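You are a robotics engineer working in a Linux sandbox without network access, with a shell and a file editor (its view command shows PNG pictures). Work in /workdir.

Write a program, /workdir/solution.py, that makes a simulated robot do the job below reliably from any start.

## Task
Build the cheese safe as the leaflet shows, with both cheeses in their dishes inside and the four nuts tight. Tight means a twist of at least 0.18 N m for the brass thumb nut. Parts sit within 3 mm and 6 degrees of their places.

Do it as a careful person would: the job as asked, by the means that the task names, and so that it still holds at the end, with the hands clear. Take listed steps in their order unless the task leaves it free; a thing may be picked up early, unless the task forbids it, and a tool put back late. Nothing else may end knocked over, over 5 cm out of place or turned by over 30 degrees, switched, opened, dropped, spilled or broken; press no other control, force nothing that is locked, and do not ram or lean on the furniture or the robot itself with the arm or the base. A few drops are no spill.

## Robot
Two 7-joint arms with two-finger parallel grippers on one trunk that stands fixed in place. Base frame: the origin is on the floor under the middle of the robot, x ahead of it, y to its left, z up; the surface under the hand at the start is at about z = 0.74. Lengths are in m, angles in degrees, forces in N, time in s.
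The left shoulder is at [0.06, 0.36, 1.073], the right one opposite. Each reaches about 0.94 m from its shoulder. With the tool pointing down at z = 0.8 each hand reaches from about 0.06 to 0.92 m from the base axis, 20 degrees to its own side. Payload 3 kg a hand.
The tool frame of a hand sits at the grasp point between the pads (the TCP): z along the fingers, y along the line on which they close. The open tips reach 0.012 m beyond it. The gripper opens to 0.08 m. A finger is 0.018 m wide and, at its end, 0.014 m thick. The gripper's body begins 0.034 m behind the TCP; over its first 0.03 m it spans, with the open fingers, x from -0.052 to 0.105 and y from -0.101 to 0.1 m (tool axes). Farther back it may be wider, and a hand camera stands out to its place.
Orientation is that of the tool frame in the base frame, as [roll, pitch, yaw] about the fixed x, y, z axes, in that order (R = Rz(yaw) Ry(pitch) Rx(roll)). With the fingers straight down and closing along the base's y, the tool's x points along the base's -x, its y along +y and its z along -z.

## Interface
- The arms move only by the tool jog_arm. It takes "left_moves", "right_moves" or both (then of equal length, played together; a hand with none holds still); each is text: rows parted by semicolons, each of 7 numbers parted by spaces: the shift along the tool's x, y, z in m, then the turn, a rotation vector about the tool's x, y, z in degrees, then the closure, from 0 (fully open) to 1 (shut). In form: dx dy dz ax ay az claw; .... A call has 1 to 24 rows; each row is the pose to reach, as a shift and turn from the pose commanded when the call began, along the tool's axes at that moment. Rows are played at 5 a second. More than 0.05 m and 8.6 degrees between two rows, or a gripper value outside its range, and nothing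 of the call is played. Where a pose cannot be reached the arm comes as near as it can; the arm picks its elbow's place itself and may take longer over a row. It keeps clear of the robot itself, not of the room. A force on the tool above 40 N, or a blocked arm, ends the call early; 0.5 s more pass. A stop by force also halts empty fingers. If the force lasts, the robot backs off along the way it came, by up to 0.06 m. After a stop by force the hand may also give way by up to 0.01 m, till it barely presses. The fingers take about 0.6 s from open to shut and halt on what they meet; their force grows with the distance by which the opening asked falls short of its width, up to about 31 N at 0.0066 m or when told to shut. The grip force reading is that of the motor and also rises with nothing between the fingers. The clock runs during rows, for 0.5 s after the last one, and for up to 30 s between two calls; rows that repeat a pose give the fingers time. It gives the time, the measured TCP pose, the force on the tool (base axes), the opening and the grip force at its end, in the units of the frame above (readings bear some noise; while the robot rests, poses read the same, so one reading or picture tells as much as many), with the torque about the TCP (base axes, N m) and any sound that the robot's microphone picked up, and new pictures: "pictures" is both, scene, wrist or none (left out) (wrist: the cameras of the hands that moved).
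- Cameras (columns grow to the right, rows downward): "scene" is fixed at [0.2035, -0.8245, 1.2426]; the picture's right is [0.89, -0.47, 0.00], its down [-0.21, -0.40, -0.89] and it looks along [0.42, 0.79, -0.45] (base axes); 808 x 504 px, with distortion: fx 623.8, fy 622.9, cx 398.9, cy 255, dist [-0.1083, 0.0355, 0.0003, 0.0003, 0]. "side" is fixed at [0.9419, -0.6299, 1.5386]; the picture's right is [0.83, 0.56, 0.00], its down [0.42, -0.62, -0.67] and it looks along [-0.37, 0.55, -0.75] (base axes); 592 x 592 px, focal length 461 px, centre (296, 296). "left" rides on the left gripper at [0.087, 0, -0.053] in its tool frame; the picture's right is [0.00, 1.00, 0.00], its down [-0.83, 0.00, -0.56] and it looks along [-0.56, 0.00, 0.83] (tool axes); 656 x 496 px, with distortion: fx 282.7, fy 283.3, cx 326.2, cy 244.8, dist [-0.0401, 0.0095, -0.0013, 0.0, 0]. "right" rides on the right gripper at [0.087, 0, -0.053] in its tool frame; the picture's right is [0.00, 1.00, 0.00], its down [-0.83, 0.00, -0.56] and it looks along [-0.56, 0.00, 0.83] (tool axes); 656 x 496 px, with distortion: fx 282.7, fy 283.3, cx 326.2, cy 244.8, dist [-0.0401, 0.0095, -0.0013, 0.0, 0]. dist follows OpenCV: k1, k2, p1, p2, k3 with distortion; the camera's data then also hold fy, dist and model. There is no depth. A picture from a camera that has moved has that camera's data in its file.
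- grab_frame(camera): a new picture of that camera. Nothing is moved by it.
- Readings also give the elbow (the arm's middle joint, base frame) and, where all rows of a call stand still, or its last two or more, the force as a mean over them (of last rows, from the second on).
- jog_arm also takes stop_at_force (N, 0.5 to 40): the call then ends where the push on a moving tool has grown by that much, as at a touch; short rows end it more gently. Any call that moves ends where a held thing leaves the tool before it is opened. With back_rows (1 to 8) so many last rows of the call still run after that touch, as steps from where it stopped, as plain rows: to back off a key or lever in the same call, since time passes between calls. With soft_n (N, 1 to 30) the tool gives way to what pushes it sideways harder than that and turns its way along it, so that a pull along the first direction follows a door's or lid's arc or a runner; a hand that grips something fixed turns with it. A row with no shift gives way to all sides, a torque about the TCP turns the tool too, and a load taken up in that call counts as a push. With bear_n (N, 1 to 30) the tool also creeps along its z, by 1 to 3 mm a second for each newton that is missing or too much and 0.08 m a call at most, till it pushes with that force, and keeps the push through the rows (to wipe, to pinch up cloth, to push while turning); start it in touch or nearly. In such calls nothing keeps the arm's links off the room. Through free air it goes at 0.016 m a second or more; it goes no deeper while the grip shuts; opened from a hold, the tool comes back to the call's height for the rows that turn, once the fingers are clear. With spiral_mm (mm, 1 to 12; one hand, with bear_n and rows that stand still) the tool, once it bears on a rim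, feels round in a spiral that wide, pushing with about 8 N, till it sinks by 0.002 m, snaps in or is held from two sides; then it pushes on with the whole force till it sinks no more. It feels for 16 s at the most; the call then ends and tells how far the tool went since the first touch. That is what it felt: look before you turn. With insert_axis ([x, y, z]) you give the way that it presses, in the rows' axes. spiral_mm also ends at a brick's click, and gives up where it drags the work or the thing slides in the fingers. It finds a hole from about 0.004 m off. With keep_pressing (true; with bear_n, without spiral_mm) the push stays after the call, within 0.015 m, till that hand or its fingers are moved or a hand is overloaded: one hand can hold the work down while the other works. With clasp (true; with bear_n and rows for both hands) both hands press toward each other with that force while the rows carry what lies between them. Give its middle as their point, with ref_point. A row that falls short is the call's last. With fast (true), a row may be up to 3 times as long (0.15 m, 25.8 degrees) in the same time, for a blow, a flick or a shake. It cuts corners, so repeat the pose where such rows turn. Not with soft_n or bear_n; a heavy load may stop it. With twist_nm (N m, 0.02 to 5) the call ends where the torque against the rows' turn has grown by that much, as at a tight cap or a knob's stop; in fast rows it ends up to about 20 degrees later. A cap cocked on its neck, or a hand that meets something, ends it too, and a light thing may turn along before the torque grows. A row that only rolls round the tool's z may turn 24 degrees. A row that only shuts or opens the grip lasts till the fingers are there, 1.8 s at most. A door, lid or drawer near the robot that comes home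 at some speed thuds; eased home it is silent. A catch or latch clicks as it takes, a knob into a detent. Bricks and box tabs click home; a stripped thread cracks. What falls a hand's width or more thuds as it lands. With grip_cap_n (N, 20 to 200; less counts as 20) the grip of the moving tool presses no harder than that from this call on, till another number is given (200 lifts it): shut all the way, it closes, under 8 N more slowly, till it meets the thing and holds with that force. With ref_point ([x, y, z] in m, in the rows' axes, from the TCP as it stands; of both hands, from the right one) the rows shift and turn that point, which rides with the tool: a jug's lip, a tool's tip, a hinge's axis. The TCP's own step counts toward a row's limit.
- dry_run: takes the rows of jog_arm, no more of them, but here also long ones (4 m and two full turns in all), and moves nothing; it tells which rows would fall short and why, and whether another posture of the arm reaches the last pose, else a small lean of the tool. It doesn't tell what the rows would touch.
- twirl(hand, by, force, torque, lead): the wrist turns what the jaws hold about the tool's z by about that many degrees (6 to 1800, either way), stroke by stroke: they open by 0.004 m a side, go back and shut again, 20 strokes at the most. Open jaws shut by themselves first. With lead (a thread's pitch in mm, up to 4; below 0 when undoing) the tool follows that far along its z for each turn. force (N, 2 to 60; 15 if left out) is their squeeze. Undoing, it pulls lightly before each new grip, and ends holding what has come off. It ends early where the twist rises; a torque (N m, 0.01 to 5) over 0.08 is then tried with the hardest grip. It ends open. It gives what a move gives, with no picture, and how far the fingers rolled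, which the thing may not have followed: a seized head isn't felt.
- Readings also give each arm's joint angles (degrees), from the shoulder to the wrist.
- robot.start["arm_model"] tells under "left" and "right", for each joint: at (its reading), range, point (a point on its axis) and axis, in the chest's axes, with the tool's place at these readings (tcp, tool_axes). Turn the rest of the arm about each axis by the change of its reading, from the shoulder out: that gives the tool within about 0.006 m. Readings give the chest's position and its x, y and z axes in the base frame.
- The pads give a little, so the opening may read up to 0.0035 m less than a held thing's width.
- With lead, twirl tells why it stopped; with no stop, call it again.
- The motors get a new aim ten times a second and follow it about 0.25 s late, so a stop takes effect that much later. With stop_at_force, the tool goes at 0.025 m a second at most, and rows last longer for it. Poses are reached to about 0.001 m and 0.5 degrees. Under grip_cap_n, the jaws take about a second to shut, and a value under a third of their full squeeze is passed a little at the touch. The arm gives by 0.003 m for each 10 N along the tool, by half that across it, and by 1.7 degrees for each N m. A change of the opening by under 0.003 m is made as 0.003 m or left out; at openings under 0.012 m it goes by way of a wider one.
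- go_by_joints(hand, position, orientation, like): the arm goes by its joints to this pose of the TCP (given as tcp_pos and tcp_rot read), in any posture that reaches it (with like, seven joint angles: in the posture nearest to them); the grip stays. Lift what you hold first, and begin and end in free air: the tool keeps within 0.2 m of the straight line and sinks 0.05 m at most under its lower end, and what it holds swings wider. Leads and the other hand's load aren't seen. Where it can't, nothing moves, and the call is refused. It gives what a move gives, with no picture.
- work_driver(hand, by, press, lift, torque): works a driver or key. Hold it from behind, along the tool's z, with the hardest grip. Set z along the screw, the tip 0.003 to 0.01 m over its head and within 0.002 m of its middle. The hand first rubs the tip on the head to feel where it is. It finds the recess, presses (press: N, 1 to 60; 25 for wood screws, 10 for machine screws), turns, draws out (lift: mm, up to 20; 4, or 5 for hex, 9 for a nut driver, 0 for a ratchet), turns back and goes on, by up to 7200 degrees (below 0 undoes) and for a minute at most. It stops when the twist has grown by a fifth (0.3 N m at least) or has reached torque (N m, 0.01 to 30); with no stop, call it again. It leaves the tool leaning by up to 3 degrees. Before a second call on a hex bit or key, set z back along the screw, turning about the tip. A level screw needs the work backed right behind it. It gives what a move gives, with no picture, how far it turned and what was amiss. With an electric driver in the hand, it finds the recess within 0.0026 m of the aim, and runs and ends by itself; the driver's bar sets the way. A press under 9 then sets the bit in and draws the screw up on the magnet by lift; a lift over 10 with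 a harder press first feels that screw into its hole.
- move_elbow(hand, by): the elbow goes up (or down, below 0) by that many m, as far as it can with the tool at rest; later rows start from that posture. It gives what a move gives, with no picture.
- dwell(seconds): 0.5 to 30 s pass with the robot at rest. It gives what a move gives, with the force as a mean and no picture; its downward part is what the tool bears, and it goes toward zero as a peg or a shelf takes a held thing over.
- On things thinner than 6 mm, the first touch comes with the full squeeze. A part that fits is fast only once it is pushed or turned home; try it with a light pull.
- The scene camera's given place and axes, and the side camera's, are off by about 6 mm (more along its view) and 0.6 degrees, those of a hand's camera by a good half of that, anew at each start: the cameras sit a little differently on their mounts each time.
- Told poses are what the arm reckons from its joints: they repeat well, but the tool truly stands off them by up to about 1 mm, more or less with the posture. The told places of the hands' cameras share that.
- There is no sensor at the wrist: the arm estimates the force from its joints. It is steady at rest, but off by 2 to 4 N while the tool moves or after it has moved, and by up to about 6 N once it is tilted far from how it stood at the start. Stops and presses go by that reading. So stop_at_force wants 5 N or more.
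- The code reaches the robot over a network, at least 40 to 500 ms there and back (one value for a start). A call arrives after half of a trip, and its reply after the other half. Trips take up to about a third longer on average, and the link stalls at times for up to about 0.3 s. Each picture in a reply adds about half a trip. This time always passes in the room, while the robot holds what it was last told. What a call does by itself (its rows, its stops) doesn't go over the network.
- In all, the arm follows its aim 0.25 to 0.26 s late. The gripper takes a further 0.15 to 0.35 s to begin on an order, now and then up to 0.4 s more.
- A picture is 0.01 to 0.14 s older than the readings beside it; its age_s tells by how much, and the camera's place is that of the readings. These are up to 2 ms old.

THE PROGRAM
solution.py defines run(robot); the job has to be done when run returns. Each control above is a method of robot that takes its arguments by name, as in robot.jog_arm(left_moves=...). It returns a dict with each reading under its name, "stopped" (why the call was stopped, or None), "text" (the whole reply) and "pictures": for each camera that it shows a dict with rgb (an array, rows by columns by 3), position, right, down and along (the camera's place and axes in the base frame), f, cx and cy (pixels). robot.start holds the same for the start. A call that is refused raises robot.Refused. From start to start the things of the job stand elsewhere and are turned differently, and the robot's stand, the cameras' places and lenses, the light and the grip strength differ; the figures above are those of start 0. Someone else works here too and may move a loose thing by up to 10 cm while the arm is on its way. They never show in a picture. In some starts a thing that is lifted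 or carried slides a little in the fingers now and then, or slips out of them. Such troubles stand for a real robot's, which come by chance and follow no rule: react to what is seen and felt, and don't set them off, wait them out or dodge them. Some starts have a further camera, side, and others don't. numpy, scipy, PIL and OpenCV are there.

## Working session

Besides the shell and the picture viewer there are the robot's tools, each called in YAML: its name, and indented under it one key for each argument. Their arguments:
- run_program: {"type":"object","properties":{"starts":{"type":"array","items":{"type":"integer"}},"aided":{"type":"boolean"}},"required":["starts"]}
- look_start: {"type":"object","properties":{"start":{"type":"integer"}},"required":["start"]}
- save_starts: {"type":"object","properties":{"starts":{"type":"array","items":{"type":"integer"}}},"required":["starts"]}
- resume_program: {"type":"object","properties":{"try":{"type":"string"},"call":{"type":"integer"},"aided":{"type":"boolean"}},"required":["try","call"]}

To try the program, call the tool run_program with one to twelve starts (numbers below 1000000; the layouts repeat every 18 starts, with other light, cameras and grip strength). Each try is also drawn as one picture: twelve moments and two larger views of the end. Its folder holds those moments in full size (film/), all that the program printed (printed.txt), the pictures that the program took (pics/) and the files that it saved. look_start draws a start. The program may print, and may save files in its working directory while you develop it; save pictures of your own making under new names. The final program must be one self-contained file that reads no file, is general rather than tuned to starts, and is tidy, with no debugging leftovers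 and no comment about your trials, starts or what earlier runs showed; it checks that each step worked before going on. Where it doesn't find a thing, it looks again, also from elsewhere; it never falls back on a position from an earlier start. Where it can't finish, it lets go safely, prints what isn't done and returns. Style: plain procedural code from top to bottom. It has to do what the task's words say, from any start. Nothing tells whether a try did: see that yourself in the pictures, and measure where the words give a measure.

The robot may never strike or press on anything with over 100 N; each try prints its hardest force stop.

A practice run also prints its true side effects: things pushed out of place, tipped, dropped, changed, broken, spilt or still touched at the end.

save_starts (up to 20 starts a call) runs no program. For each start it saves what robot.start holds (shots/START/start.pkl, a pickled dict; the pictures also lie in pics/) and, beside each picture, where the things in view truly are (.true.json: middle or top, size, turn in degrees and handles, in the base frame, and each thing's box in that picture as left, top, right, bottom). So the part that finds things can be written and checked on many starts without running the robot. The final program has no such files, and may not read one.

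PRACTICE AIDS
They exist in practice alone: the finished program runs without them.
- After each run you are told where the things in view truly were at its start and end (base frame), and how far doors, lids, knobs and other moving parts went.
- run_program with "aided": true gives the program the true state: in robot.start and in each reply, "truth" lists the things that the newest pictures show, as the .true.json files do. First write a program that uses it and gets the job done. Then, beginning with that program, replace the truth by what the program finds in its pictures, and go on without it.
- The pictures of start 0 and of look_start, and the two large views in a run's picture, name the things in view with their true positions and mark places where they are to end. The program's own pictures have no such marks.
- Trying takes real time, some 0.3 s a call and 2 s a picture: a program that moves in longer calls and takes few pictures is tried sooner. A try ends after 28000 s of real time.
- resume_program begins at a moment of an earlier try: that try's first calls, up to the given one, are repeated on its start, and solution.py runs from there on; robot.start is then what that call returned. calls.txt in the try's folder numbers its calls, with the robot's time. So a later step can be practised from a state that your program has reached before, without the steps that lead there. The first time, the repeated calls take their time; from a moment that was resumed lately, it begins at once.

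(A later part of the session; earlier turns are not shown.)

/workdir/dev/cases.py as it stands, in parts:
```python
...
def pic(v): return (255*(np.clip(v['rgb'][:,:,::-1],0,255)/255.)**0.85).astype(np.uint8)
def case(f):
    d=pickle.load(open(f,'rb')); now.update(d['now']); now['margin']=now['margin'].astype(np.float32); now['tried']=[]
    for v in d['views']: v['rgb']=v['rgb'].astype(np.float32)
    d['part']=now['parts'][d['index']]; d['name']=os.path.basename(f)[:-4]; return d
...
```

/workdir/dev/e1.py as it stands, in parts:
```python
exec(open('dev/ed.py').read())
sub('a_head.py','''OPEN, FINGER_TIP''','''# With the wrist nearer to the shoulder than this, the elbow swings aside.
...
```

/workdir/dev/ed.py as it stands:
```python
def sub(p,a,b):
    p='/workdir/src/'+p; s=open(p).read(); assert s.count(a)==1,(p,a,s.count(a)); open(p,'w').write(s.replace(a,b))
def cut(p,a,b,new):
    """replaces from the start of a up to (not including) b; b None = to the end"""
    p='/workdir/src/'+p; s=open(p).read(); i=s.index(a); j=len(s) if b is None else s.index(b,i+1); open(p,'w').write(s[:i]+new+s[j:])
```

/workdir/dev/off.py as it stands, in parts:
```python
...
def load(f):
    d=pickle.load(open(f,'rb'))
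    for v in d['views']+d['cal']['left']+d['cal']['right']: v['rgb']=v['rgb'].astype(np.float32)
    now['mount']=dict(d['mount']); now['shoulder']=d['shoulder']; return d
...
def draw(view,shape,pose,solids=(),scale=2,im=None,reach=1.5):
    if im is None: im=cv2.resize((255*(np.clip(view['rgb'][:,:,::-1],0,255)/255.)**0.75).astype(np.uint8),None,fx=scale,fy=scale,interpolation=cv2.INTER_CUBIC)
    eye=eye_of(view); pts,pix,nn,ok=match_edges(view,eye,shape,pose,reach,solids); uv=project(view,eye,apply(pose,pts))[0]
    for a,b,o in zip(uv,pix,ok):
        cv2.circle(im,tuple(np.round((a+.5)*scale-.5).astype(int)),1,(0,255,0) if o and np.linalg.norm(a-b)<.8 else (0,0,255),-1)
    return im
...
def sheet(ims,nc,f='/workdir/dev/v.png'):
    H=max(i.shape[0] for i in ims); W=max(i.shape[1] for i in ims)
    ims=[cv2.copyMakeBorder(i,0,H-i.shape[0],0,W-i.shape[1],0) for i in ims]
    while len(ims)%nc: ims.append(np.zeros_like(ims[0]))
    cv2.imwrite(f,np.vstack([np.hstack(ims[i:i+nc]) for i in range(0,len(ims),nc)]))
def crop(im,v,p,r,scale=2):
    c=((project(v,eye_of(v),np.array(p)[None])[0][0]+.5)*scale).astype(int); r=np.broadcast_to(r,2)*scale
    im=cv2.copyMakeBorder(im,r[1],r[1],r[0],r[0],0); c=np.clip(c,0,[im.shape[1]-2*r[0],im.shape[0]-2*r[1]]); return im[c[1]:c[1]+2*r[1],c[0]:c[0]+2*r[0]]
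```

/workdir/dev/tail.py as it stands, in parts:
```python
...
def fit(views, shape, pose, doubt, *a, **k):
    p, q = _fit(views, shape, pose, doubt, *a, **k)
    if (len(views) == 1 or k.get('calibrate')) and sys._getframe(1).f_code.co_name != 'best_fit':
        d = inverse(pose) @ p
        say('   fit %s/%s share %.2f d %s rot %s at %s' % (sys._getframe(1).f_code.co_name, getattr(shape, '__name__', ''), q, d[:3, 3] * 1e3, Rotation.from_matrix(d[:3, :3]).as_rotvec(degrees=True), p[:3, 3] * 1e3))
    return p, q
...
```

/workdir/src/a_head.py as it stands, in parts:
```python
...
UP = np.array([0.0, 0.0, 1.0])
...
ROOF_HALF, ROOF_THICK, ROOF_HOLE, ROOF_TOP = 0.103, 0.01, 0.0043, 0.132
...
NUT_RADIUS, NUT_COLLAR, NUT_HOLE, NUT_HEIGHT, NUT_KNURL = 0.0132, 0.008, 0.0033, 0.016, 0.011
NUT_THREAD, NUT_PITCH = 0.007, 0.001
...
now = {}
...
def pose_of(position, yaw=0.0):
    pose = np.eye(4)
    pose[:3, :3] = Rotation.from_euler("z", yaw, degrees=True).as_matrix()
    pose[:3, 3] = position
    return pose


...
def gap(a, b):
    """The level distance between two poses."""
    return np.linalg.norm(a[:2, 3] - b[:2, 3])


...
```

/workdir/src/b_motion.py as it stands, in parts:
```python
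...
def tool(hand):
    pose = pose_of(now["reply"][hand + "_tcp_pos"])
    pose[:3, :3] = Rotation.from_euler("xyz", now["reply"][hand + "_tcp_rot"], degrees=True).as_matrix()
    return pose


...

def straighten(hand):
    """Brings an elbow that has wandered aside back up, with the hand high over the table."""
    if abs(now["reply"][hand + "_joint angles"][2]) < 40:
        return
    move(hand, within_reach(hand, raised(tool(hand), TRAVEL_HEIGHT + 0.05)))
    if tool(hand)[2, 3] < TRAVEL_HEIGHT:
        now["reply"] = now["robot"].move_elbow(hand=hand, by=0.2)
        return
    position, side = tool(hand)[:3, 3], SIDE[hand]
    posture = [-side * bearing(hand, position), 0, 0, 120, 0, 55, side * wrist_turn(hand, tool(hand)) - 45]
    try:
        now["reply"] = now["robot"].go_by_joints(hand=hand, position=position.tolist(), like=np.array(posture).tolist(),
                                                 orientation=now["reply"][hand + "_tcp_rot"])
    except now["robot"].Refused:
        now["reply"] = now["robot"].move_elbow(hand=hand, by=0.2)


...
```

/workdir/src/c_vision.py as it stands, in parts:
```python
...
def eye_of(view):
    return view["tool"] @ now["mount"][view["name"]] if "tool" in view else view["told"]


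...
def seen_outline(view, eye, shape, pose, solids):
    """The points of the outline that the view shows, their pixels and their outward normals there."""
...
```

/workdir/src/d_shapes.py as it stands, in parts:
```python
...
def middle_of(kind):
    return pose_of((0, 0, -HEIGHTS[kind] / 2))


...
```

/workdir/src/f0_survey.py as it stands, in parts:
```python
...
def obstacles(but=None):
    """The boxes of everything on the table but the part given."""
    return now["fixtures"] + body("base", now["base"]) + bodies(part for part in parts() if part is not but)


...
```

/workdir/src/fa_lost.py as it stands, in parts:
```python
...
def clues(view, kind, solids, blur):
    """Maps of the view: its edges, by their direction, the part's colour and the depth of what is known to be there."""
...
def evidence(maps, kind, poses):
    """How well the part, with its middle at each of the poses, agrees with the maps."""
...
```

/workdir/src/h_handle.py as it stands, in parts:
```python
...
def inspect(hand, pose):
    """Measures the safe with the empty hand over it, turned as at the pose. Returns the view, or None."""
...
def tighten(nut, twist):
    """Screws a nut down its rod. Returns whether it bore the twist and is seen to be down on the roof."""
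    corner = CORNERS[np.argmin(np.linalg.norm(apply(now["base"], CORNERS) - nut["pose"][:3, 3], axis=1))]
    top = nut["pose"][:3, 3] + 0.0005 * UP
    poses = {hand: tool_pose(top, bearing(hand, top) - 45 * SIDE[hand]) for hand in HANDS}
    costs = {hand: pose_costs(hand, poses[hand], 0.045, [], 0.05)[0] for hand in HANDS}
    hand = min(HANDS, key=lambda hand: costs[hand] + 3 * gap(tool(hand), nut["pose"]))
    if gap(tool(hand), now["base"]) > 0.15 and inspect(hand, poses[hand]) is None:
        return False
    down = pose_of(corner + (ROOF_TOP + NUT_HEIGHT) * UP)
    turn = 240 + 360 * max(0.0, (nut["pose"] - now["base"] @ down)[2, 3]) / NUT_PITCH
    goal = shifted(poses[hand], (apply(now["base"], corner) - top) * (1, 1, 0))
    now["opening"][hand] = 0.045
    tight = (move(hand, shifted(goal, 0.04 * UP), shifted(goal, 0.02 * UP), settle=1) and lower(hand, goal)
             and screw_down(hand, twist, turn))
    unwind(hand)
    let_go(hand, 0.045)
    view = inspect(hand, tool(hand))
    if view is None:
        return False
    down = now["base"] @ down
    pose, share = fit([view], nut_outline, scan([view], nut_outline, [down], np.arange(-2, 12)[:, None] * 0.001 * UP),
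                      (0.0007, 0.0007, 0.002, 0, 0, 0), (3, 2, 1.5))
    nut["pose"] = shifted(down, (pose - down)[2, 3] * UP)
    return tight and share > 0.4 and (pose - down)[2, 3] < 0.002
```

```bash
cd /workdir && cp -r src src_bak7 && cat > /tmp/e.py <<'EOF'
exec(open('dev/ed.py').read())
sub('h_handle.py','''    if gap(tool(hand), now["base"]) > 0.15 and inspect(hand, poses[hand]) is None:
        return False
    down = pose_of(corner + (ROOF_TOP + NUT_HEIGHT) * UP)
    turn = 240 + 360 * max(0.0, (nut["pose"] - now["base"] @ down)[2, 3]) / NUT_PITCH
''','''    straighten(hand)
    if gap(tool(hand), now["base"]) > 0.15 and inspect(hand, poses[hand]) is None:
        return False
    down = pose_of(corner + (ROOF_TOP + NUT_HEIGHT) * UP)
    above = (nut["pose"] - now["base"] @ down)[2, 3]
    turn = 240 + 360 * above / NUT_PITCH * (above > 0.002)
''')
EOF
python3 /tmp/e.py; grep -n "" runs/045_start708/events.txt | sed -n 1,200p | cut -c1-200 | tail -90; cat src/g_plan.py | head -120
```

```text
1:[27] ease cheese lean 0 -> 0 cost 1.3
2:[33] SLIP cheese 1.7s [array([576.5,  67.1, 793.8])]
3:[36] grasp failed cheese
4:[36] find_again cheese [576.1  66.8 778. ]
5:[43]   -> True [575.7  66.6 758.5] lean 1 []
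6:[43] ease cheese lean 1 -> 0 cost 1.4
7:[46] find_again cheese [575.8  66.9 777.5]
8:[53]   -> True [531.4  96.5 760.2] lean 2 []
9:[53] ease cheese lean 2 -> 0 cost 1.8
10:[68] SLIP cheese 13.4s [array([ 540.1, -128.9,  789.9])]
11:[70] find_again cheese [ 540.4 -130.5  800.2]
12:[77]   -> True [ 539.4 -129.3  758.6] lean 0 []
13:[77] ease cheese lean 0 -> 0 cost 2.0
14:[95] ease nut lean 0 -> 0 cost 5.7
15:[150] SLIP cheese 5.0s [array([ 534.3,  -86.2, 1020.1])]
16:[153] find_again cheese [ 534.1  -86.3 1034.4]
17:[162]   -> True [ 615.1 -134.5  759.1] lean 1 []
18:[370] SLIP nut 4.4s [array([699. , -49.9, 950.7])]
19:[373] find_again nut [699.  -49.8 951.5]
20:[380]   -> True [719.7  -1.9 748.3] lean 178 []
21:[380] ease nut lean 178 -> 108 cost 9.2
22:[397] find_again nut [ 572.3 -129.8  752.1]
23:[437]   -> True [594.4  12.  888.3] lean 2 []
24:[443] find_again nut [594.5  12.3 896.3]
25:[482]   -> True [594.1  12.7 888.4] lean 2 []
26:[490] SLIP nut 1.7s [array([590.1,  14.8, 924.6])]
27:[493] grasp failed nut
28:[493] find_again nut [589.5  14.9 896.4]
29:[500] scan_wide
30:[516]   -> True [823.7 411.3 779.1] lean 48 []
31:[519] find_again nut [829.5 410.1 784.5]
32:[540]   -> True [ 582.3 -129.9  752. ] lean 91 []
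33:[540] ease nut lean 91 -> 18 cost 11.0
34:[558] find_again nut [ 517.4 -149.7  758.1]
35:[567]   -> True [ 522.6 -148.8  750.6] lean 8 []
36:[599] SLIP nut 2.5s [array([ 615.7, -216.3,  791. ])]
37:[602] grasp failed nut
38:[602] find_again nut [ 616.1 -216.9  756. ]
39:[609]   -> True [ 618.3 -216.9  748.4] lean 0 []
# ---------------------------------------------------------------- choosing how to hold a part

# For each kind: how far under its top the TCP goes, the turn after which the part looks the same, and how far it
# has to go straight up to come free.
GRIP_DEPTH = {"cheese": 0.014, "post": 0.005, "panel": 0.008, "board": 0.008, "roof": -0.017, "nut": 0.001}
SYMMETRY = {"cheese": 15, "post": 360, "panel": 180, "board": 180, "roof": 180, "nut": 15}
LIFT = {"cheese": 0.05, "post": 0.13, "panel": 0.11, "board": 0.11, "roof": 0.05, "nut": 0.05}
FLAT, ROUND = ("panel", "board"), ("cheese", "nut")
TILTS = (0, 12, -12, 21, -21, 28, -28, 35, -35, 42, -42)
# A part that has fallen over is held at a steeper tilt, round one of these points: x, and depth under its top.
STEEP_TILTS = [sign * tilt for sign in (1, -1) for tilt in (45, 55, 65, 78, 90, 102, 115, 125, 135, 145, 155, 165, 180)]
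PIVOTS = {"cheese": [(0, 0.019)], "post": [(0, 0.012), (0, 0.05), (0, 0.088)], "nut": [(0, 0.004), (0, 0.012)],
          "panel": [(0.06, 0.014), (-0.06, 0.014)], "board": [(0.06, 0.014), (-0.06, 0.014)], "roof": []}
# The slots of the rack have this much play.
LEANS = (0, 3, -3, 6, -6, 9, -9)
AWKWARD, HOPELESS = 3, 20


@functools.cache
def grips(kind):
    """The ways to hold a part, each with the tool's pose in the part's frame and the width between the pads."""
    if kind in ROUND:
        widths = {yaw: 2 * HALVES[kind][0] for yaw in range(0, 360, 15)}
    elif kind == "post":
        widths = {yaw: 2 * POST_HALF for yaw in range(0, 360, 90)}
    elif kind == "roof":
        widths = {0: HANDLE_THICK, 180: HANDLE_THICK, 90: 2 * HANDLE_HALF, 270: 2 * HANDLE_HALF}
    else:
        widths = {0: PANEL_THICK, 180: PANEL_THICK}
    holds = [(tool_pose((offset, 0, 0.002 * (tilt != 0) - GRIP_DEPTH[kind]), 0, tilt), tilt, 30 * abs(offset))
             for tilt, offset in itertools.product(TILTS, (0, -0.03, -0.055) if kind in FLAT else (0,))]
    for tilt, (x, depth) in itertools.product(STEEP_TILTS, PIVOTS[kind]):
        back = 0.004 * abs(np.sin(np.radians(2 * tilt))) + (0.003 if kind == "nut" else 0.005)
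        pose = tool_pose((x, 0, -depth), 0, tilt) @ pose_of((0, 0, -back))
        palm = hand_balls(0.0)[6:]
        if (box_distance(body(kind, np.eye(4))[0], apply(pose, palm[:, :3])) > palm[:, 3] + 0.003).all():
            holds.append((pose, tilt, 1.0))
    ways = [{"pose": turned(z=yaw) @ pose, "yaw": yaw, "tilt": tilt, "key": (yaw % SYMMETRY[kind], index),
             "width": widths[yaw], "opening": min(OPEN, widths[yaw] + (0.016 if kind == "post" else 0.025)),
             "cost": cost + 1.0 * (widths[yaw] > 0.06), "shallow": False}
            for yaw in widths for index, (pose, tilt, cost) in enumerate(holds)]
    return ways + pinches() if kind == "panel" else ways


def tip_on(pose, normal):
    """The tool's pose, drawn back along the normal till its shut fingers just touch the plane through its TCP."""
    return shifted(pose, normal * (np.abs(normal @ pose[:3, :3]) @ (FINGER_HALF, 0, FINGER_TIP)))


def pinches():
    """Ways to hold a gauze panel that lies flat: by a side bar of its frame, with one fingertip on the gauze."""
    ways = []
    for yaw, end, tilt in itertools.product((0, 180), (1, -1), (45, -45, 60, -60, 75, -75, 90, -90)):
        face = np.array([0, -np.sign(tilt), 0])
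        pose = tool_pose((end * (PANEL_HALF - FRAME_BAR / 2), GAUZE_HALF * face[1], -0.03), 90, tilt)
        ways.append({"pose": turned(z=yaw) @ tip_on(pose, face), "yaw": yaw, "tilt": tilt, "key": ("bar", end, tilt),
                     "width": FRAME_BAR, "opening": FRAME_BAR + 0.008, "cost": 5.0, "shallow": True})
    return ways


def pose_costs(hand, poses, openings, solids, lift):
    """How awkward each pose is; infinite where the arm can't be there and lift from there, or would touch something."""
    other_arm = box(pose_of(rest_pose(OTHER[hand])[:3, 3]), (-0.4, -0.125, -0.15), (0.08, 0.125, 0.4))
    poses = np.reshape(poses, (-1, 4, 4))
    clear = clearances(hand, poses, openings, solids + [other_arm])
    _, forearm, spare = forearm_at(hand, poses)
    spare = np.minimum(spare, spare_reach(hand, shifted(poses, lift * UP)))
    tilt, axis = tilt_of(poses), poses[:, :3, 2]
    unfolded = np.linalg.norm((poses[:, :3, 3] - WRIST_TO_TCP * axis - now["shoulder"][hand])[:, :2], axis=1)
    spare = np.minimum(spare, unfolded - WRIST_OFFSET - FOLDED + 0.005)
    turn = np.abs(wrist_turn(hand, poses)) + 0.3 * np.maximum(0, tilt - 20)
    across = np.maximum(0, -poses[:, 1, 3] * SIDE[hand])
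    level = unit(np.cross(UP, forearm))
    bend = (dot(np.cross(forearm, axis), level) - 0.25 * np.abs(dot(axis, level)))[:, 0]
    costs = ((np.clip(1 - clear / 0.025, 0, 1) ** 2).sum(1) + (turn / 120) ** 4 + np.clip(1 - spare / 0.03, 0, 1) ** 2
             + 4 * across + 20 * np.maximum(0, dot(forearm, axis)[:, 0] - 0.92) + 0.5 * (tilt > 10) + tilt / 20)
    possible = (clear.min(1) > 0.002) & (spare > 0.005) & (turn < 150) & (across < 0.25) & (bend > 0.05)
    return np.where(possible, costs, np.inf)


def grips_at(hand, kind, ways, poses, solids):
    """Which of these grips the hand can use on a part at any of the poses: cost, the pose's index, grip."""
    tools = np.reshape(poses, (-1, 1, 4, 4)) @ np.reshape([grip["pose"] for grip in ways], (-1, 4, 4))
    places, picks = np.nonzero((tilt_of(tools) < 62) & (np.abs(tools[..., 2, 1]) < 0.75))
    costs = pose_costs(hand, tools[places, picks], [ways[pick]["opening"] for pick in picks], solids, LIFT[kind])
    return [(cost + ways[pick]["cost"], place, ways[pick])
            for cost, place, pick in zip(costs, places, picks) if np.isfinite(cost)]


def cheapest(options):
    """The best of these for each distinct way to hold the part."""
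    return {option[2]["key"]: option for option in sorted(options, key=lambda option: -option[0])}


def upright_grips(kind):
    return [grip for grip in grips(kind) if grip["tilt"] in TILTS]


def plan_for(part, targets, ways):
    """The best hand and one of these grips to carry the part to one of the targets, or None.

    A grip or a hand that has been tried again and again counts as worse, and in the end the grip is given up.
    """
    kind, solids, plans = part["kind"], obstacles(part), []
    leaning = [part["pose"] @ turned(x=lean) for lean in (LEANS if kind in FLAT else (0,))]
    for hand in HANDS:
        tried = [key for who, key in now["tried"] if who == hand]
        picks = cheapest((cost + (LEANS[index] / 3) ** 2, index, grip)
                         for cost, index, grip in grips_at(hand, kind, ways, leaning, solids)
                         if tried.count(grip["key"]) < 5)
        puts = cheapest(grips_at(hand, kind, [grip for grip in ways if grip["key"] in picks], targets, solids))
        for key, (put_cost, target, alike) in puts.items():
            pick_cost, lean, grip = picks[key]
            cost = pick_cost + put_cost + 3 * max(0, tried.count(key) - 1) + max(0, len(tried) - 2)
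            plans.append({"cost": cost, "hand": hand, "grip": grip, "held": inverse(grip["pose"]),
                          "pick": turned(x=LEANS[lean]) @ grip["pose"],
                          "target": targets[target] @ turned(z=alike["yaw"] - grip["yaw"])})
    return min(plans, key=lambda plan: plan["cost"], default=None)
```

```bash
cd /workdir && export OMP_NUM_THREADS=1 && python3 dev/cases.py mk 045 && python3 dev/cases.py mk 044; ls dev/cases | grep -E "nut" | grep pkl | tr '\n' ' '; sed -n '/^\[37[0-9]\]/,/^\[44[0-9]\]/p' runs/045_start708/log.txt | grep -v -E "jog_arm|grab" | cut -c1-220 | head -80
```

```text
nut_115_048.pkl nut_115_201.pkl nut_199_043.pkl nut_199_199.pkl nut_200_042.pkl nut_200_299.pkl nut_203_043.pkl nut_203_255.pkl nut_206_043.pkl nut_209_047.pkl nut_209_239.pkl nut_210_049.pkl nut_210_204.pkl nut_213_041.pkl nut_213_203.pkl nut_214_044.pkl nut_214_259.pkl nut_215_047.pkl nut_401_306.pkl nut_404_569.pkl nut_502_332.pkl nut_502_396.pkl nut_502_420.pkl nut_504_279.pkl nut_504_313.pkl nut_504_336.pkl nut_505_066.pkl nut_505_103.pkl nut_505_126.pkl nut_505_155.pkl nut_505_178.pkl nut_510_329.pkl nut_510_368.pkl nut_510_405.pkl nut_511_431.pkl nut_511_453.pkl nut_511_476.pkl nut_511_525.pkl nut_511_561.pkl nut_513_702.pkl nut_513_721.pkl nut_513_758.pkl nut_515_495.pkl nut_515_536.pkl nut_625_063.pkl nut_627_296.pkl nut_627_365.pkl nut_634_029.pkl nut_634_369.pkl nut_636_366.pkl nut_638_222.pkl nut_708_373.pkl nut_708_397.pkl nut_708_443.pkl nut_708_493.pkl nut_708_519.pkl nut_708_558.pkl nut_708_602.pkl nut_710_306.pkl nut_710_328.pkl nut_710_351.pkl [370] EVENT SLIP nut 4.4s [array([699. , -49.9, 950.7])]
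[370] stopped in row 4 (left hand): the held thing left the tool; the commanded pose is now the measured one
[371] set_down nut
[373]   set_down False [ -0.9   0.3 226. ]
[373] EVENT find_again nut [699.  -49.8 951.5]
[373] CHECKPOINT find_again t=1122
[380]   best_fit 1.00
[380] EVENT   -> True [719.7  -1.9 748.3] lean 178 []
[380] EVENT ease nut lean 178 -> 108 cost 9.2
[380]   plan nut right 270 -155 (0, 58) 9.2 tool tilt 24 -> 47 target [ 572.4 -130.   752.6] lean 108
[384]    fit standing/<lambda> share 0.76 d [-0.3  0.1  0. ] rot [0. 0. 0.] at [720.1  -2.9 740.3]
[389] set_down nut
[392]    fit <genexpr>/<lambda> share 0.82 d [-1.   0.  -0.5] rot [ 0.  -0.7 -0. ] at [ 589.6 -129.7  809.2]
[392]    fit <genexpr>/<lambda> share 0.75 d [ 0.4 -0.  -0. ] rot [-0.   4.2 -0. ] at [ 589.7 -129.7  808.4]
[397]   set_down False [12.6 -0.7 26.4]
[397] EVENT find_again nut [ 572.3 -129.8  752.1]
[397] CHECKPOINT find_again t=1198
[404]   best_fit 0.58
[404]   best_fit 0.59
[411]   best_fit 0.64
[411]   best_fit 0.63
[420]   best_fit 0.67
[420]   best_fit 0.67
[427] STRAIGHTEN right [ 16.  40. -47.  72.  29.  79.  58.] [-11.  32.  -6.  73.   3.  75.  70.]
[430]   best_fit 0.51
[430]   best_fit 0.64
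[437]   best_fit 0.41
[437]   best_fit 0.65
[437] EVENT   -> True [594.4  12.  888.3] lean 2 []
[437]   plan nut left 270 0 (0, 0) 1.5 tool tilt 2 -> 0 target [586.4 184.5 895.4] lean 0
[439] STRAIGHTEN right [ -33.   13.   48.  107.  -10.   64. -154.] [   9.    9.    3.  107.   -0.   64. -161.]
[443]    fit standing/<lambda> share 0.34 d [-0.2 -0.5  0. ] rot [0. 0. 0.] at [588.3  12.8 896.3]
```

```bash
cd /workdir && export OMP_NUM_THREADS=1 && cat > dev/w1.py <<'EOF'
import sys; sys.argv=['x']
exec(open('/workdir/dev/cases.py').read())
d=case('dev/cases/nut_708_397.pkl'); p=d['part']
print([ (t['name'],np.round(t['centre'],4),{k:v for k,v in t.items() if k not in('name','centre','box')}) for t in d['truth'] if 'nut' in t['name']])
cp=pickle.load(open('runs/045_start708/cp558.pkl','rb'))
v=pickle.load(open(sorted(glob.glob('runs/045_start708/v54*.pkl'))[-1],'rb'))
true=v['locals']['part']['pose']; print(true, true@middle_of('nut'))
solids=obstacles(p); views=d['views']; kind='nut'
shape=nut_outline
maps=[clues(view,kind,solids,1.2) for view in views]
pose,share=fit(views,shape,true,(0.004,0.004,0.004,6,6,0),(6,3,2,1.5),solids)
shown=[len(seen_outline(view, eye_of(view), shape, pose, solids)[0]) for view in views]
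print(share,shown,1.3*len(shape(np.ones(3))),evidence(maps,kind,(pose@middle_of(kind))[None]),pose@middle_of(kind))
sheet([cv2.resize(crop(draw(v,shape,pose,solids,scale=6),v,pose[:3,3],30,6),None,fx=1,fy=1) for v in views]+[crop(cv2.resize(pic(v),None,fx=6,fy=6,interpolation=cv2.INTER_CUBIC),v,pose[:3,3],30,6) for v in views],3)
for v in views: print(np.linalg.norm(eye_of(v)[:3,3]-pose[:3,3]), fit([v],shape,pose,(0.001,0.001,0.001,1,1,0),(2,1.5),solids)[1])
EOF
python3 dev/w1.py
```

```text
Traceback (most recent call last):
  File "/workdir/dev/w1.py", line 4, in <module>
    print([ (t['name'],np.round(t['centre'],4),{k:v for k,v in t.items() if k not in('name','centre','box')}) for t in d['truth'] if 'nut' in t['name']])
                                                                                                                       ~^^^^^^^^^
TypeError: 'NoneType' object is not iterable
```

View /workdir/dev/v.png

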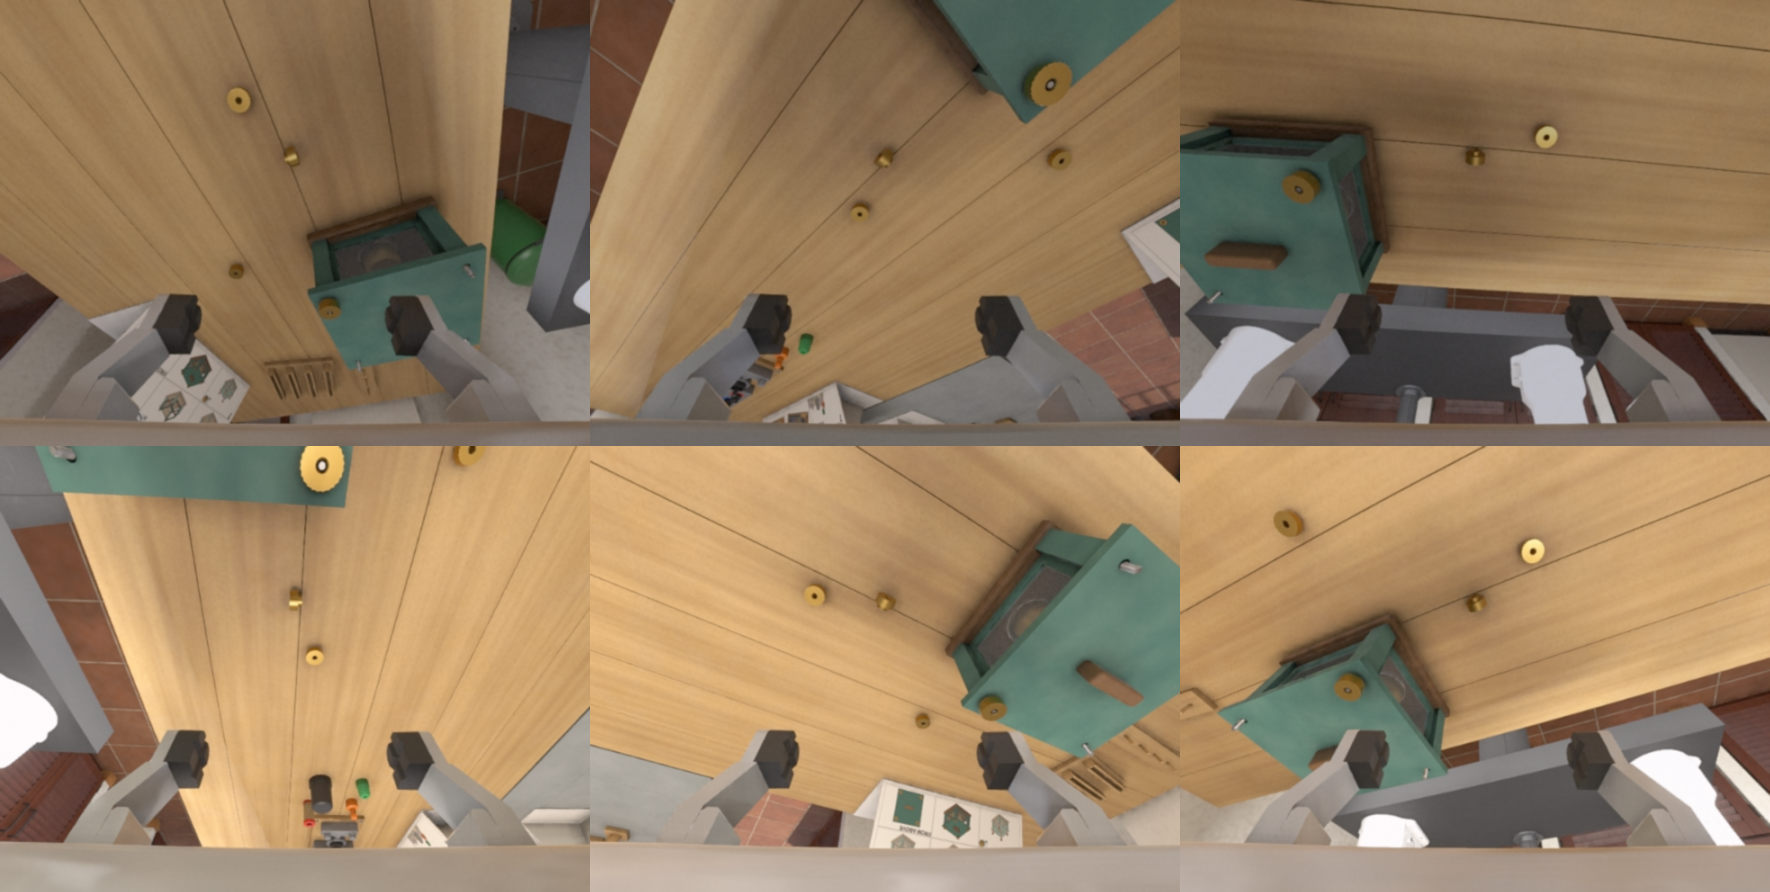

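```bash
cd /workdir && export OMP_NUM_THREADS=1 && sed -i '/^print(\[ (t/d' dev/w1.py && python3 dev/w1.py
```

```text
[[ 0.0098  0.0159 -0.9998  0.5743]
 [ 0.0001 -0.9999 -0.0159 -0.13  ]
 [-1.      0.     -0.0098  0.7519]
 [ 0.      0.      0.      1.    ]] [[ 0.0098  0.0159 -0.9998  0.5823]
 [ 0.0001 -0.9999 -0.0159 -0.1299]
 [-1.      0.     -0.0098  0.752 ]
 [ 0.      0.      0.      1.    ]]
0.7355371900826446 [112, 114, 128] 113.10000000000001 [-0.0065] [[-0.0074  0.0176 -0.9998  0.5823]
 [-0.0002 -0.9998 -0.0176 -0.1304]
 [-1.      0.      0.0074  0.7533]
 [ 0.      0.      0.      1.    ]]
0.3463918991751709 0.675
0.34563358005754324 0.7049180327868853
0.3482527990521332 0.7647058823529411
```

View /workdir/dev/v.png

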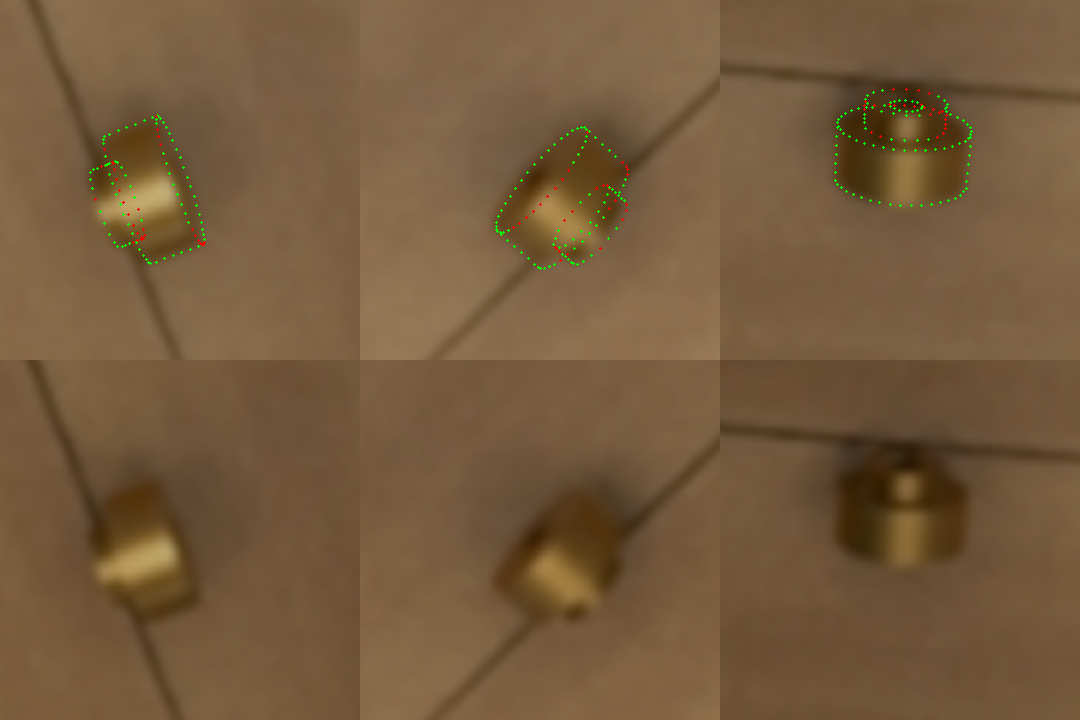

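```bash
cd /workdir && cat src/e_search.py src/f0_survey.py
```

```text
# ---------------------------------------------------------------- finding things on the table

TOPS = {"base": 0.0, "leaflet": 0.0, "stand": HOLDER_FLOOR + POST_LENGTH, "rack": HOLDER_FLOOR + PANEL_HEIGHT,
        "roof": ROOF_THICK, "cheese": CHEESE_HEIGHT, "nut": NUT_HEIGHT}
LEAST_LIKENESS = {"base": 0.5, "leaflet": 0.35, "stand": 0.4, "rack": 0.4, "roof": 0.6, "cheese": 0.35, "nut": 0.45}
WORKSPACE = ((0.2, -0.75), (1.1, 0.75))
CELL = 0.002


def grid_over(area):
    xs, ys = (np.arange(low, high, CELL) for low, high in zip(*area))
    return np.stack(np.meshgrid(xs, ys, [TABLE], indexing="ij"), -1)[:, :, 0]


def plan_view(view, grid, height, solids=()):
    """The view as it falls on a level plane, and how much it is worth at each place there."""
    points, eye = grid + height * UP, eye_of(view)[:3, 3]
    colours, inside = colours_at(view, points)
    behind = hidden(eye, points[::3, ::3], view["solids"] + list(solids), 0.002)
    behind = ndimage.binary_dilation(behind).repeat(3, 0).repeat(3, 1)[:grid.shape[0], :grid.shape[1]]
    rays = points - eye
    steep = np.maximum(0, -unit(rays)[..., 2] - 0.3)
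    return colours, (inside & ~behind) * steep / np.maximum(np.linalg.norm(rays, axis=-1), 0.3)


def blend(views, grid, height, measure, solids=()):
    """The mean over the views of some measure of their plan views."""
    total, worth = 0.0, 0.05
    for view in views:
        colours, weight = plan_view(view, grid, height, solids)
        total, worth = total + measure(colours) * weight, worth + weight
    return (total / worth).astype(np.float32)


def stencil(size, angle=0.0):
    """Coordinates of the cells around a place, along axes turned by the angle."""
    x, y = np.meshgrid(*[np.arange(-round(size / CELL), round(size / CELL) + 1) * CELL] * 2, indexing="ij")
    cos, sin = np.cos(np.radians(angle)), np.sin(np.radians(angle))
    return cos * x + sin * y, cos * y - sin * x


def correlate(picture, weights):
    return cv2.filter2D(picture.astype(np.float32), -1, weights.astype(np.float32), borderType=cv2.BORDER_CONSTANT)


def stand_out(picture, inside, around):
    return correlate(picture, inside / inside.sum() - around / around.sum())


def edge_directions(colours):
    """Cosine and sine of twice the direction across the edges, counted from the first axis, and the edges' power."""
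    logs = np.log(colours + 10)
    dx, dy = (cv2.Sobel(logs, cv2.CV_32F, *order) / 8 for order in ((0, 1), (1, 0)))
    power = (dx * dx + dy * dy).sum(2) + 0.03 ** 2
    return (dx * dx - dy * dy).sum(2) / power, 2 * (dx * dy).sum(2) / power, power


def roundness(colours, radius):
    """How much of a circle of this radius shows around each place."""
    cosine, sine, _ = edge_directions(colours)
    x, y = stencil(radius + 2 * CELL)
    band = np.exp(-0.5 * ((np.hypot(x, y) - radius) / (0.6 * CELL)) ** 2)
    doubled = 2 * np.arctan2(y, x)
    return (correlate(cosine, band * np.cos(doubled)) + correlate(sine, band * np.sin(doubled))) / band.sum()


def nut_likeness(colours):
    radius = np.hypot(*stencil(NUT_RADIUS))
    hole = -stand_out(np.log(colours.sum(2) + 30), radius < 0.003, (radius > 0.006) & (radius < 0.011))
    return roundness(colours, NUT_RADIUS) * (0.6 + np.clip(hole, 0, 0.6)) * (1 - greenness(colours))


def cheese_likeness(colours):
    radius = np.hypot(*stencil(CHEESE_RADIUS))
    inside = (radius < 0.018) / (radius < 0.018).sum()
    yellow = (paleness(colours) < 0.3) & (colours[..., 1] > 0.72 * colours[..., 0])
    return roundness(colours, CHEESE_RADIUS - 0.001) * correlate(yellow, inside)


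def pattern(kind, angle):
    """The cells that the thing covers when seen from above, and those around it."""
    u, v = stencil(0.27 if kind == "leaflet" else 0.17, angle)
    along, across = np.abs(u), np.abs(v)
    square = np.maximum(along, across)
    if kind == "base":
        dish = np.hypot(along - DISH_RADIUS, across)
        return dish < DISH_RADIUS - 0.002, (dish > DISH_RADIUS + 0.004) & (square < 0.08)
    if kind == "stand":
        post = np.maximum(np.abs(np.abs(along - POST_PITCH) - POST_PITCH / 2), across)
        return post < POST_HALF, (post > POST_HALF + 0.004) & (post < POST_PITCH / 2)
    if kind == "rack":
        across = np.minimum(across, np.abs(across - PANEL_PITCH))
        return ((along < PANEL_HALF) & (across < 0.003),
                (along < PANEL_HALF + 0.02) & (across < 0.022) & ((across > 0.009) | (along > PANEL_HALF + 0.003)))
    if kind == "leaflet":
        depth = np.where(along > LEAFLET_HALF + 0.005, 0.03, -0.003)
        return (along < LEAFLET_HALF) & (v > 0) & (v < 0.03), (along < LEAFLET_HALF + 0.05) & (v > -0.015) & (v < depth)
    return square < ROOF_HALF, (square > ROOF_HALF + 0.004) & (square < ROOF_HALF + 0.016)


def likeness(kind, views, grid, solids):
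    """Maps of how well the thing matches at each place, one for each turn of it that is tried."""
    if kind in ("nut", "cheese"):
        return [(0, blend(views, grid, TOPS[kind], nut_likeness if kind == "nut" else cheese_likeness, solids))]
    if kind == "leaflet":
        paper, wood = (blend(views, grid, 0.0, measure, solids) for measure in (paleness, woodness))
        patterns = ((angle, *pattern(kind, angle)) for angle in range(0, 360, 4))
        return ((angle, correlate(paper, inside / inside.sum()) * correlate(wood, around / around.sum()))
                for angle, inside, around in patterns)
    if kind == "base":
        picture = blend(views, grid, DISH_RIM, lambda colours: paleness(colours) * (1 - greenness(colours)))
    elif kind == "stand":
        picture = np.min([blend(views, grid, TOPS[kind] - drop, greenness) for drop in (0.002, 0.04, 0.08)], 0)
    else:
        picture = blend(views, grid, TOPS[kind] - 0.002, greenness)
    angles = range(0, 90 if kind == "roof" else 180, 6 if kind == "base" else 2)
    return ((angle, stand_out(picture, *pattern(kind, angle))) for angle in angles)


def search(kind, views, count, area=WORKSPACE, solids=()):
    """The places most like the thing, outside the given boxes, the best first."""
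    grid = grid_over(area)
    scores, angles = np.zeros(grid.shape[:2]), np.zeros(grid.shape[:2])
    for angle, score in likeness(kind, views, grid, solids):
        angles[score > scores] = angle
        scores = np.maximum(scores, score)
    scores[floor_distance(solids, grid) < 0.005] = 0
    places = []
    while len(places) < count and scores.max() > LEAST_LIKENESS[kind]:
        best = np.unravel_index(np.argmax(scores), scores.shape)
        places.append(pose_of(grid[best] + TOPS[kind] * UP, angles[best]))
        scores[floor_distance(body(kind, places[-1]), grid) < 0.02] = 0
    return places


def scan_near(views, shape, pose, span, step, solids):
    """The best match within the span of the pose, and within two steps of its turn."""
    turns = [pose @ turned(z=turn) for turn in np.unique(step * np.arange(-2, 3))]
    shifts = np.array([(x, y, 0) for x, y in itertools.product(np.linspace(-span, span, 17), repeat=2)])
    return scan(views, shape, turns, shifts, solids)


def scan_wide(views, shape, pose, solids):
    """A rough match within a hand's length of the pose."""
    turns = [pose @ turned(z=turn) for turn in range(-20, 21, 4)]
    shifts = np.array([(x, y, 0) for x, y in itertools.product(np.linspace(-0.12, 0.12, 49), repeat=2)])
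    return scan(views, lambda eye: shape(eye)[::2], turns, shifts, solids, 3)


def standing(kind, views, pose, solids=(), span=0.008):
    """Fits a part that keeps the height and the lean of the pose given, and stands within the span of it."""
    step, level = {"nut": 0, "cheese": 0, "post": 3}.get(kind, 1), pose_of(pose[:3, 3])
    shape = moved(OUTLINES[kind], inverse(level) @ pose)
    found, share = fit(views, shape, scan_near(views, shape, level, span, step, solids),
                       (0.002, 0.002, 0.001 * (kind == "roof"), 0, 0, step), (3, 2, 1.5), solids)
    return found @ inverse(level) @ pose, share


def handle_along_x(views, roof):
    """The roof's pose, turned so that x runs along its handle."""
    bar = np.array([[(x, 0, HANDLE_HEIGHT) for x in np.linspace(-0.025, 0.025, 11)]])
    turns = [roof, roof @ turned(z=90)]
    return min(turns, key=lambda turn: sum((greenness(colours) * inside).sum() for colours, inside in
                                           (colours_at(view, apply(turn, bar)) for view in views)))


def grooves_along_xy(views, post):
    """The post's pose, turned so that its grooves face x and y. A side that a rod hides is taken to be as it was."""
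    patch = np.array(list(itertools.product((-0.001, 0, 0.001), (-0.001, 0, 0.001), [0])))
    sides = 0.009 * np.array([(1, 0, 0), (0, 1, 0), (-1, 0, 0), (0, -1, 0)])
    votes = np.zeros(2)
    for view in views:
        middles, corners = (np.log(colours_at(view, apply(post, spots[:, None] + patch))[0] + 10)
                            for spots in (sides, sides + np.roll(sides, 1, 0)))
        odd = np.abs(middles - np.median(corners, (0, 1))).mean((1, 2))
        shown = ~hidden(eye_of(view)[:3, 3], apply(post, sides), body("base", now["base"])[1:], 0.002)
        votes += (odd[:2] - odd[2:]) * shown[:2] * shown[2:]
    x, y = np.where(votes < 0, -1, 1)
    return post @ turned(z=np.degrees(np.arctan2(y, x)) - 45)


def right_way_up(view, post):
    """The post's pose, flipped if it stands on its head. The seam by its bore runs along y on top, along x below."""
    lines = np.array([[(x, y, 0) for y in np.linspace(-0.011, -0.006, 8)] for x in np.linspace(-0.0075, -0.001, 27)])
    lights = (np.log(colours_at(view, apply(post, spots))[0] + 10).mean((1, 2))
              for spots in (lines, lines[..., [1, 0, 2]]))
    along_y, along_x = ((np.minimum(light[:-12], light[12:]) - light[6:-6]).max() for light in lights)
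    return post @ flip_of("post") if along_x > along_y + 0.05 else post


def board_beside(views, panels):
    """The back board stands in the rack's last slot, at one end of the row of gauze panels."""
    ends = [panel @ pose_of((0, y, 0)) for panel, y in ((panels[0], -PANEL_PITCH), (panels[-1], PANEL_PITCH))]
    solids = [solid for panel in panels for solid in body("panel", panel)]
    return max(ends, key=lambda end: standing("board", views, end, solids, 0.002)[1])


def find_table(views, solids=()):
    """Maps how far each place lies inside the table's edge, and notes how far the table goes to each side."""
    grid = grid_over(WORKSPACE)
    top = (blend(views, grid, 0.0, woodness) > 0.4) | (floor_distance(solids, grid) < 0.03)
    top = ndimage.binary_fill_holes(ndimage.binary_opening(ndimage.binary_closing(top, iterations=4), iterations=8))
    now["margin"] = ndimage.distance_transform_edt(top) * CELL
    across = grid[0, top.mean(0) > 0.2, 1]
    now["ends"] = {hand: np.max(across * SIDE[hand], initial=NEAREST_END) for hand in HANDS}


def look_up(values, points):
    """The values of a map of the workspace under the points."""
    cells = ((np.asarray(points)[..., :2] - WORKSPACE[0]) / CELL).round().astype(int)
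    cells = np.clip(cells, 0, np.array(values.shape) - 1)
    return values[cells[..., 0], cells[..., 1]]


def margin_at(points):
    return look_up(now["margin"], points)


# ---------------------------------------------------------------- the first look around

# Places from which both hands look at the table: x, y on their own side, height over the table, yaw, tilt.
LOOKOUTS = ((0.74, 0.3, 0.38, 0, -15), (0.42, 0.36, 0.41, 0, -20), (0.6, 0.22, 0.36, -50, -10),
            (0.72, 0.36, 0.33, -110, -10), (0.45, 0.3, 0.34, 40, -10))


def new_part(kind, pose):
    return {"kind": kind, "pose": pose, "home": pose, "done": False, "lost": False}


def parts(kind=None, done=None):
    return [part for part in now["parts"] if kind in (None, part["kind"]) and done in (None, part["done"])]


def bodies(group):
    return [solid for part in group for solid in body(part["kind"], part["pose"])]


def obstacles(but=None):
    """The boxes of everything on the table but the part given."""
    return now["fixtures"] + body("base", now["base"]) + bodies(part for part in parts() if part is not but)


def look_around(index):
    x, y, height, yaw, tilt = LOOKOUTS[index]
    for hand in HANDS:
        if tool(hand)[1, 3] * SIDE[hand] < 0.1:
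            rest(hand)
    goals = {hand: tool_pose((x, y * SIDE[hand], TABLE + height), yaw * SIDE[hand], tilt) for hand in HANDS}
    move_both({hand: within_reach(hand, off_the_walls(goal)) for hand, goal in goals.items()}, settle=1)
    return [look(hand) for hand in HANDS]


def balance_colours(views):
    grid = grid_over(((0.4, -0.45), (0.85, 0.45)))[::4, ::4]
    for hand in HANDS:
        own = [view for view in views if view["name"] == hand]
        colours = np.vstack([colours[weight > 0] for colours, weight in (plan_view(view, grid, 0.0) for view in own)])
        now["balance"][hand] = (WOOD / np.median((colours + 1) / (colours[:, :1] + 1), 0)).astype(np.float32)
        for view in own:
            view["rgb"] *= now["balance"][hand]


def find_base(views):
    fits = [standing("base", views, pose, span=0.01) for pose in search("base", views, 3)]
    return max(fits, key=lambda result: result[1])[0] if fits else None


def look_at_base(hand):
    """Views of the base with the hand turned and shifted in several ways."""
    views, centre = [], now["base"][:3, 3]
    rest(OTHER[hand])
    for turn, aside, height in ((40, 0, 0.215), (-40, 0.08, 0.27), (-40, -0.08, 0.3), (-120, 0, 0.215)):
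        goal = tool_pose(centre + height * UP, bearing(hand, centre) + turn * SIDE[hand]) @ pose_of((0, aside, 0))
        goal, level = within_reach(hand, goal, 0.03), 0 if views else TRAVEL_HEIGHT
        move(hand, raised(tool(hand), level), raised(goal, level), goal, settle=1)
        views.append(look(hand))
    return views


def calibrate(hand, views):
    """Finds from these views of the base where the hand's camera really sits. Returns whether that worked."""
    mount, reaches = now["mount"][hand], (12, 8, 5, 4, 3, 2, 1.5)
    pose, share = fit(views, base_outline, now["base"], (0.01, 0.01, 0, 0, 0, 3), reaches, calibrate=True)
    if share > 0.72:
        now["base"] = pose
    else:
        now["mount"][hand] = mount
    return share > 0.72


def find_parts(views):
    """Lists the kit's parts and what else stands in the way. Returns whether all of the kit was found."""
    now["parts"], now["fixtures"] = [], []
    beside = now["base"][1, 3]
    for leaflet in search("leaflet", views, 1, ((0.2, beside - 0.45), (1.15, beside + 0.45)), obstacles()):
        now["fixtures"] += body("leaflet", leaflet)
    for thing, count in (("roof", 1), ("stand", 1), ("rack", 1), ("cheese", 2), ("nut", 4)):
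        solids = obstacles()
        poses = search(thing, views, count, solids=solids)
        if len(poses) < count:
            print("Not found yet:", thing)
            return False
        kind = {"stand": "post", "rack": "panel"}.get(thing, thing)
        if thing == "stand":
            now["fixtures"] += body("stand", poses[0])
            poses = [poses[0] @ pose_of((step * POST_PITCH, 0, 0)) for step in (-1.5, -0.5, 0.5, 1.5)]
        if thing == "rack":
            poses = [poses[0] @ pose_of((0, step * PANEL_PITCH, 0)) for step in (-1, 0, 1)]
        poses = [standing(kind, views, pose, solids)[0] for pose in poses]
        if thing == "roof":
            poses = [handle_along_x(views, poses[0])]
        now["parts"] += [new_part(kind, pose) for pose in poses]
        if thing == "rack":
            board = board_beside(views, poses)
            now["parts"].append(new_part("board", board))
            now["fixtures"] += body("rack", shifted(poses[1], (board - poses[1])[:3, 3] / 4))
    find_table(views, obstacles())
    for hand, end in now["ends"].items():
        now["fixtures"].append((pose_of((0.6, (end + 0.22) * SIDE[hand], TABLE)), np.array([0.8, 0.2, 1.0])))
    return True


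def survey(start):
    """Finds the base, calibrates both hand cameras on it and finds the parts. Looks from more places if need be."""
    views = [view_of(hand, start["pictures"][hand]) for hand in HANDS]
    move_both({hand: within_reach(hand, off_the_walls(raised(tool(hand), TABLE + 0.33))) for hand in HANDS})
    views += look_around(0) + look_around(1)
    balance_colours(views)
    find_table(views)
    now["base"], waiting = find_base(views), list(HANDS)
    for index in range(2, len(LOOKOUTS) + 1):
        while waiting and now["base"] is not None:
            views += look_at_base(waiting[0])
            if not calibrate(waiting[0], views[-4:]):
                break
            waiting.pop(0)
        if not waiting and find_parts(views):
            return True
        if index < len(LOOKOUTS):
            views += look_around(index)
            now["base"] = find_base(views[-3:]) if waiting else now["base"]
    return False
```

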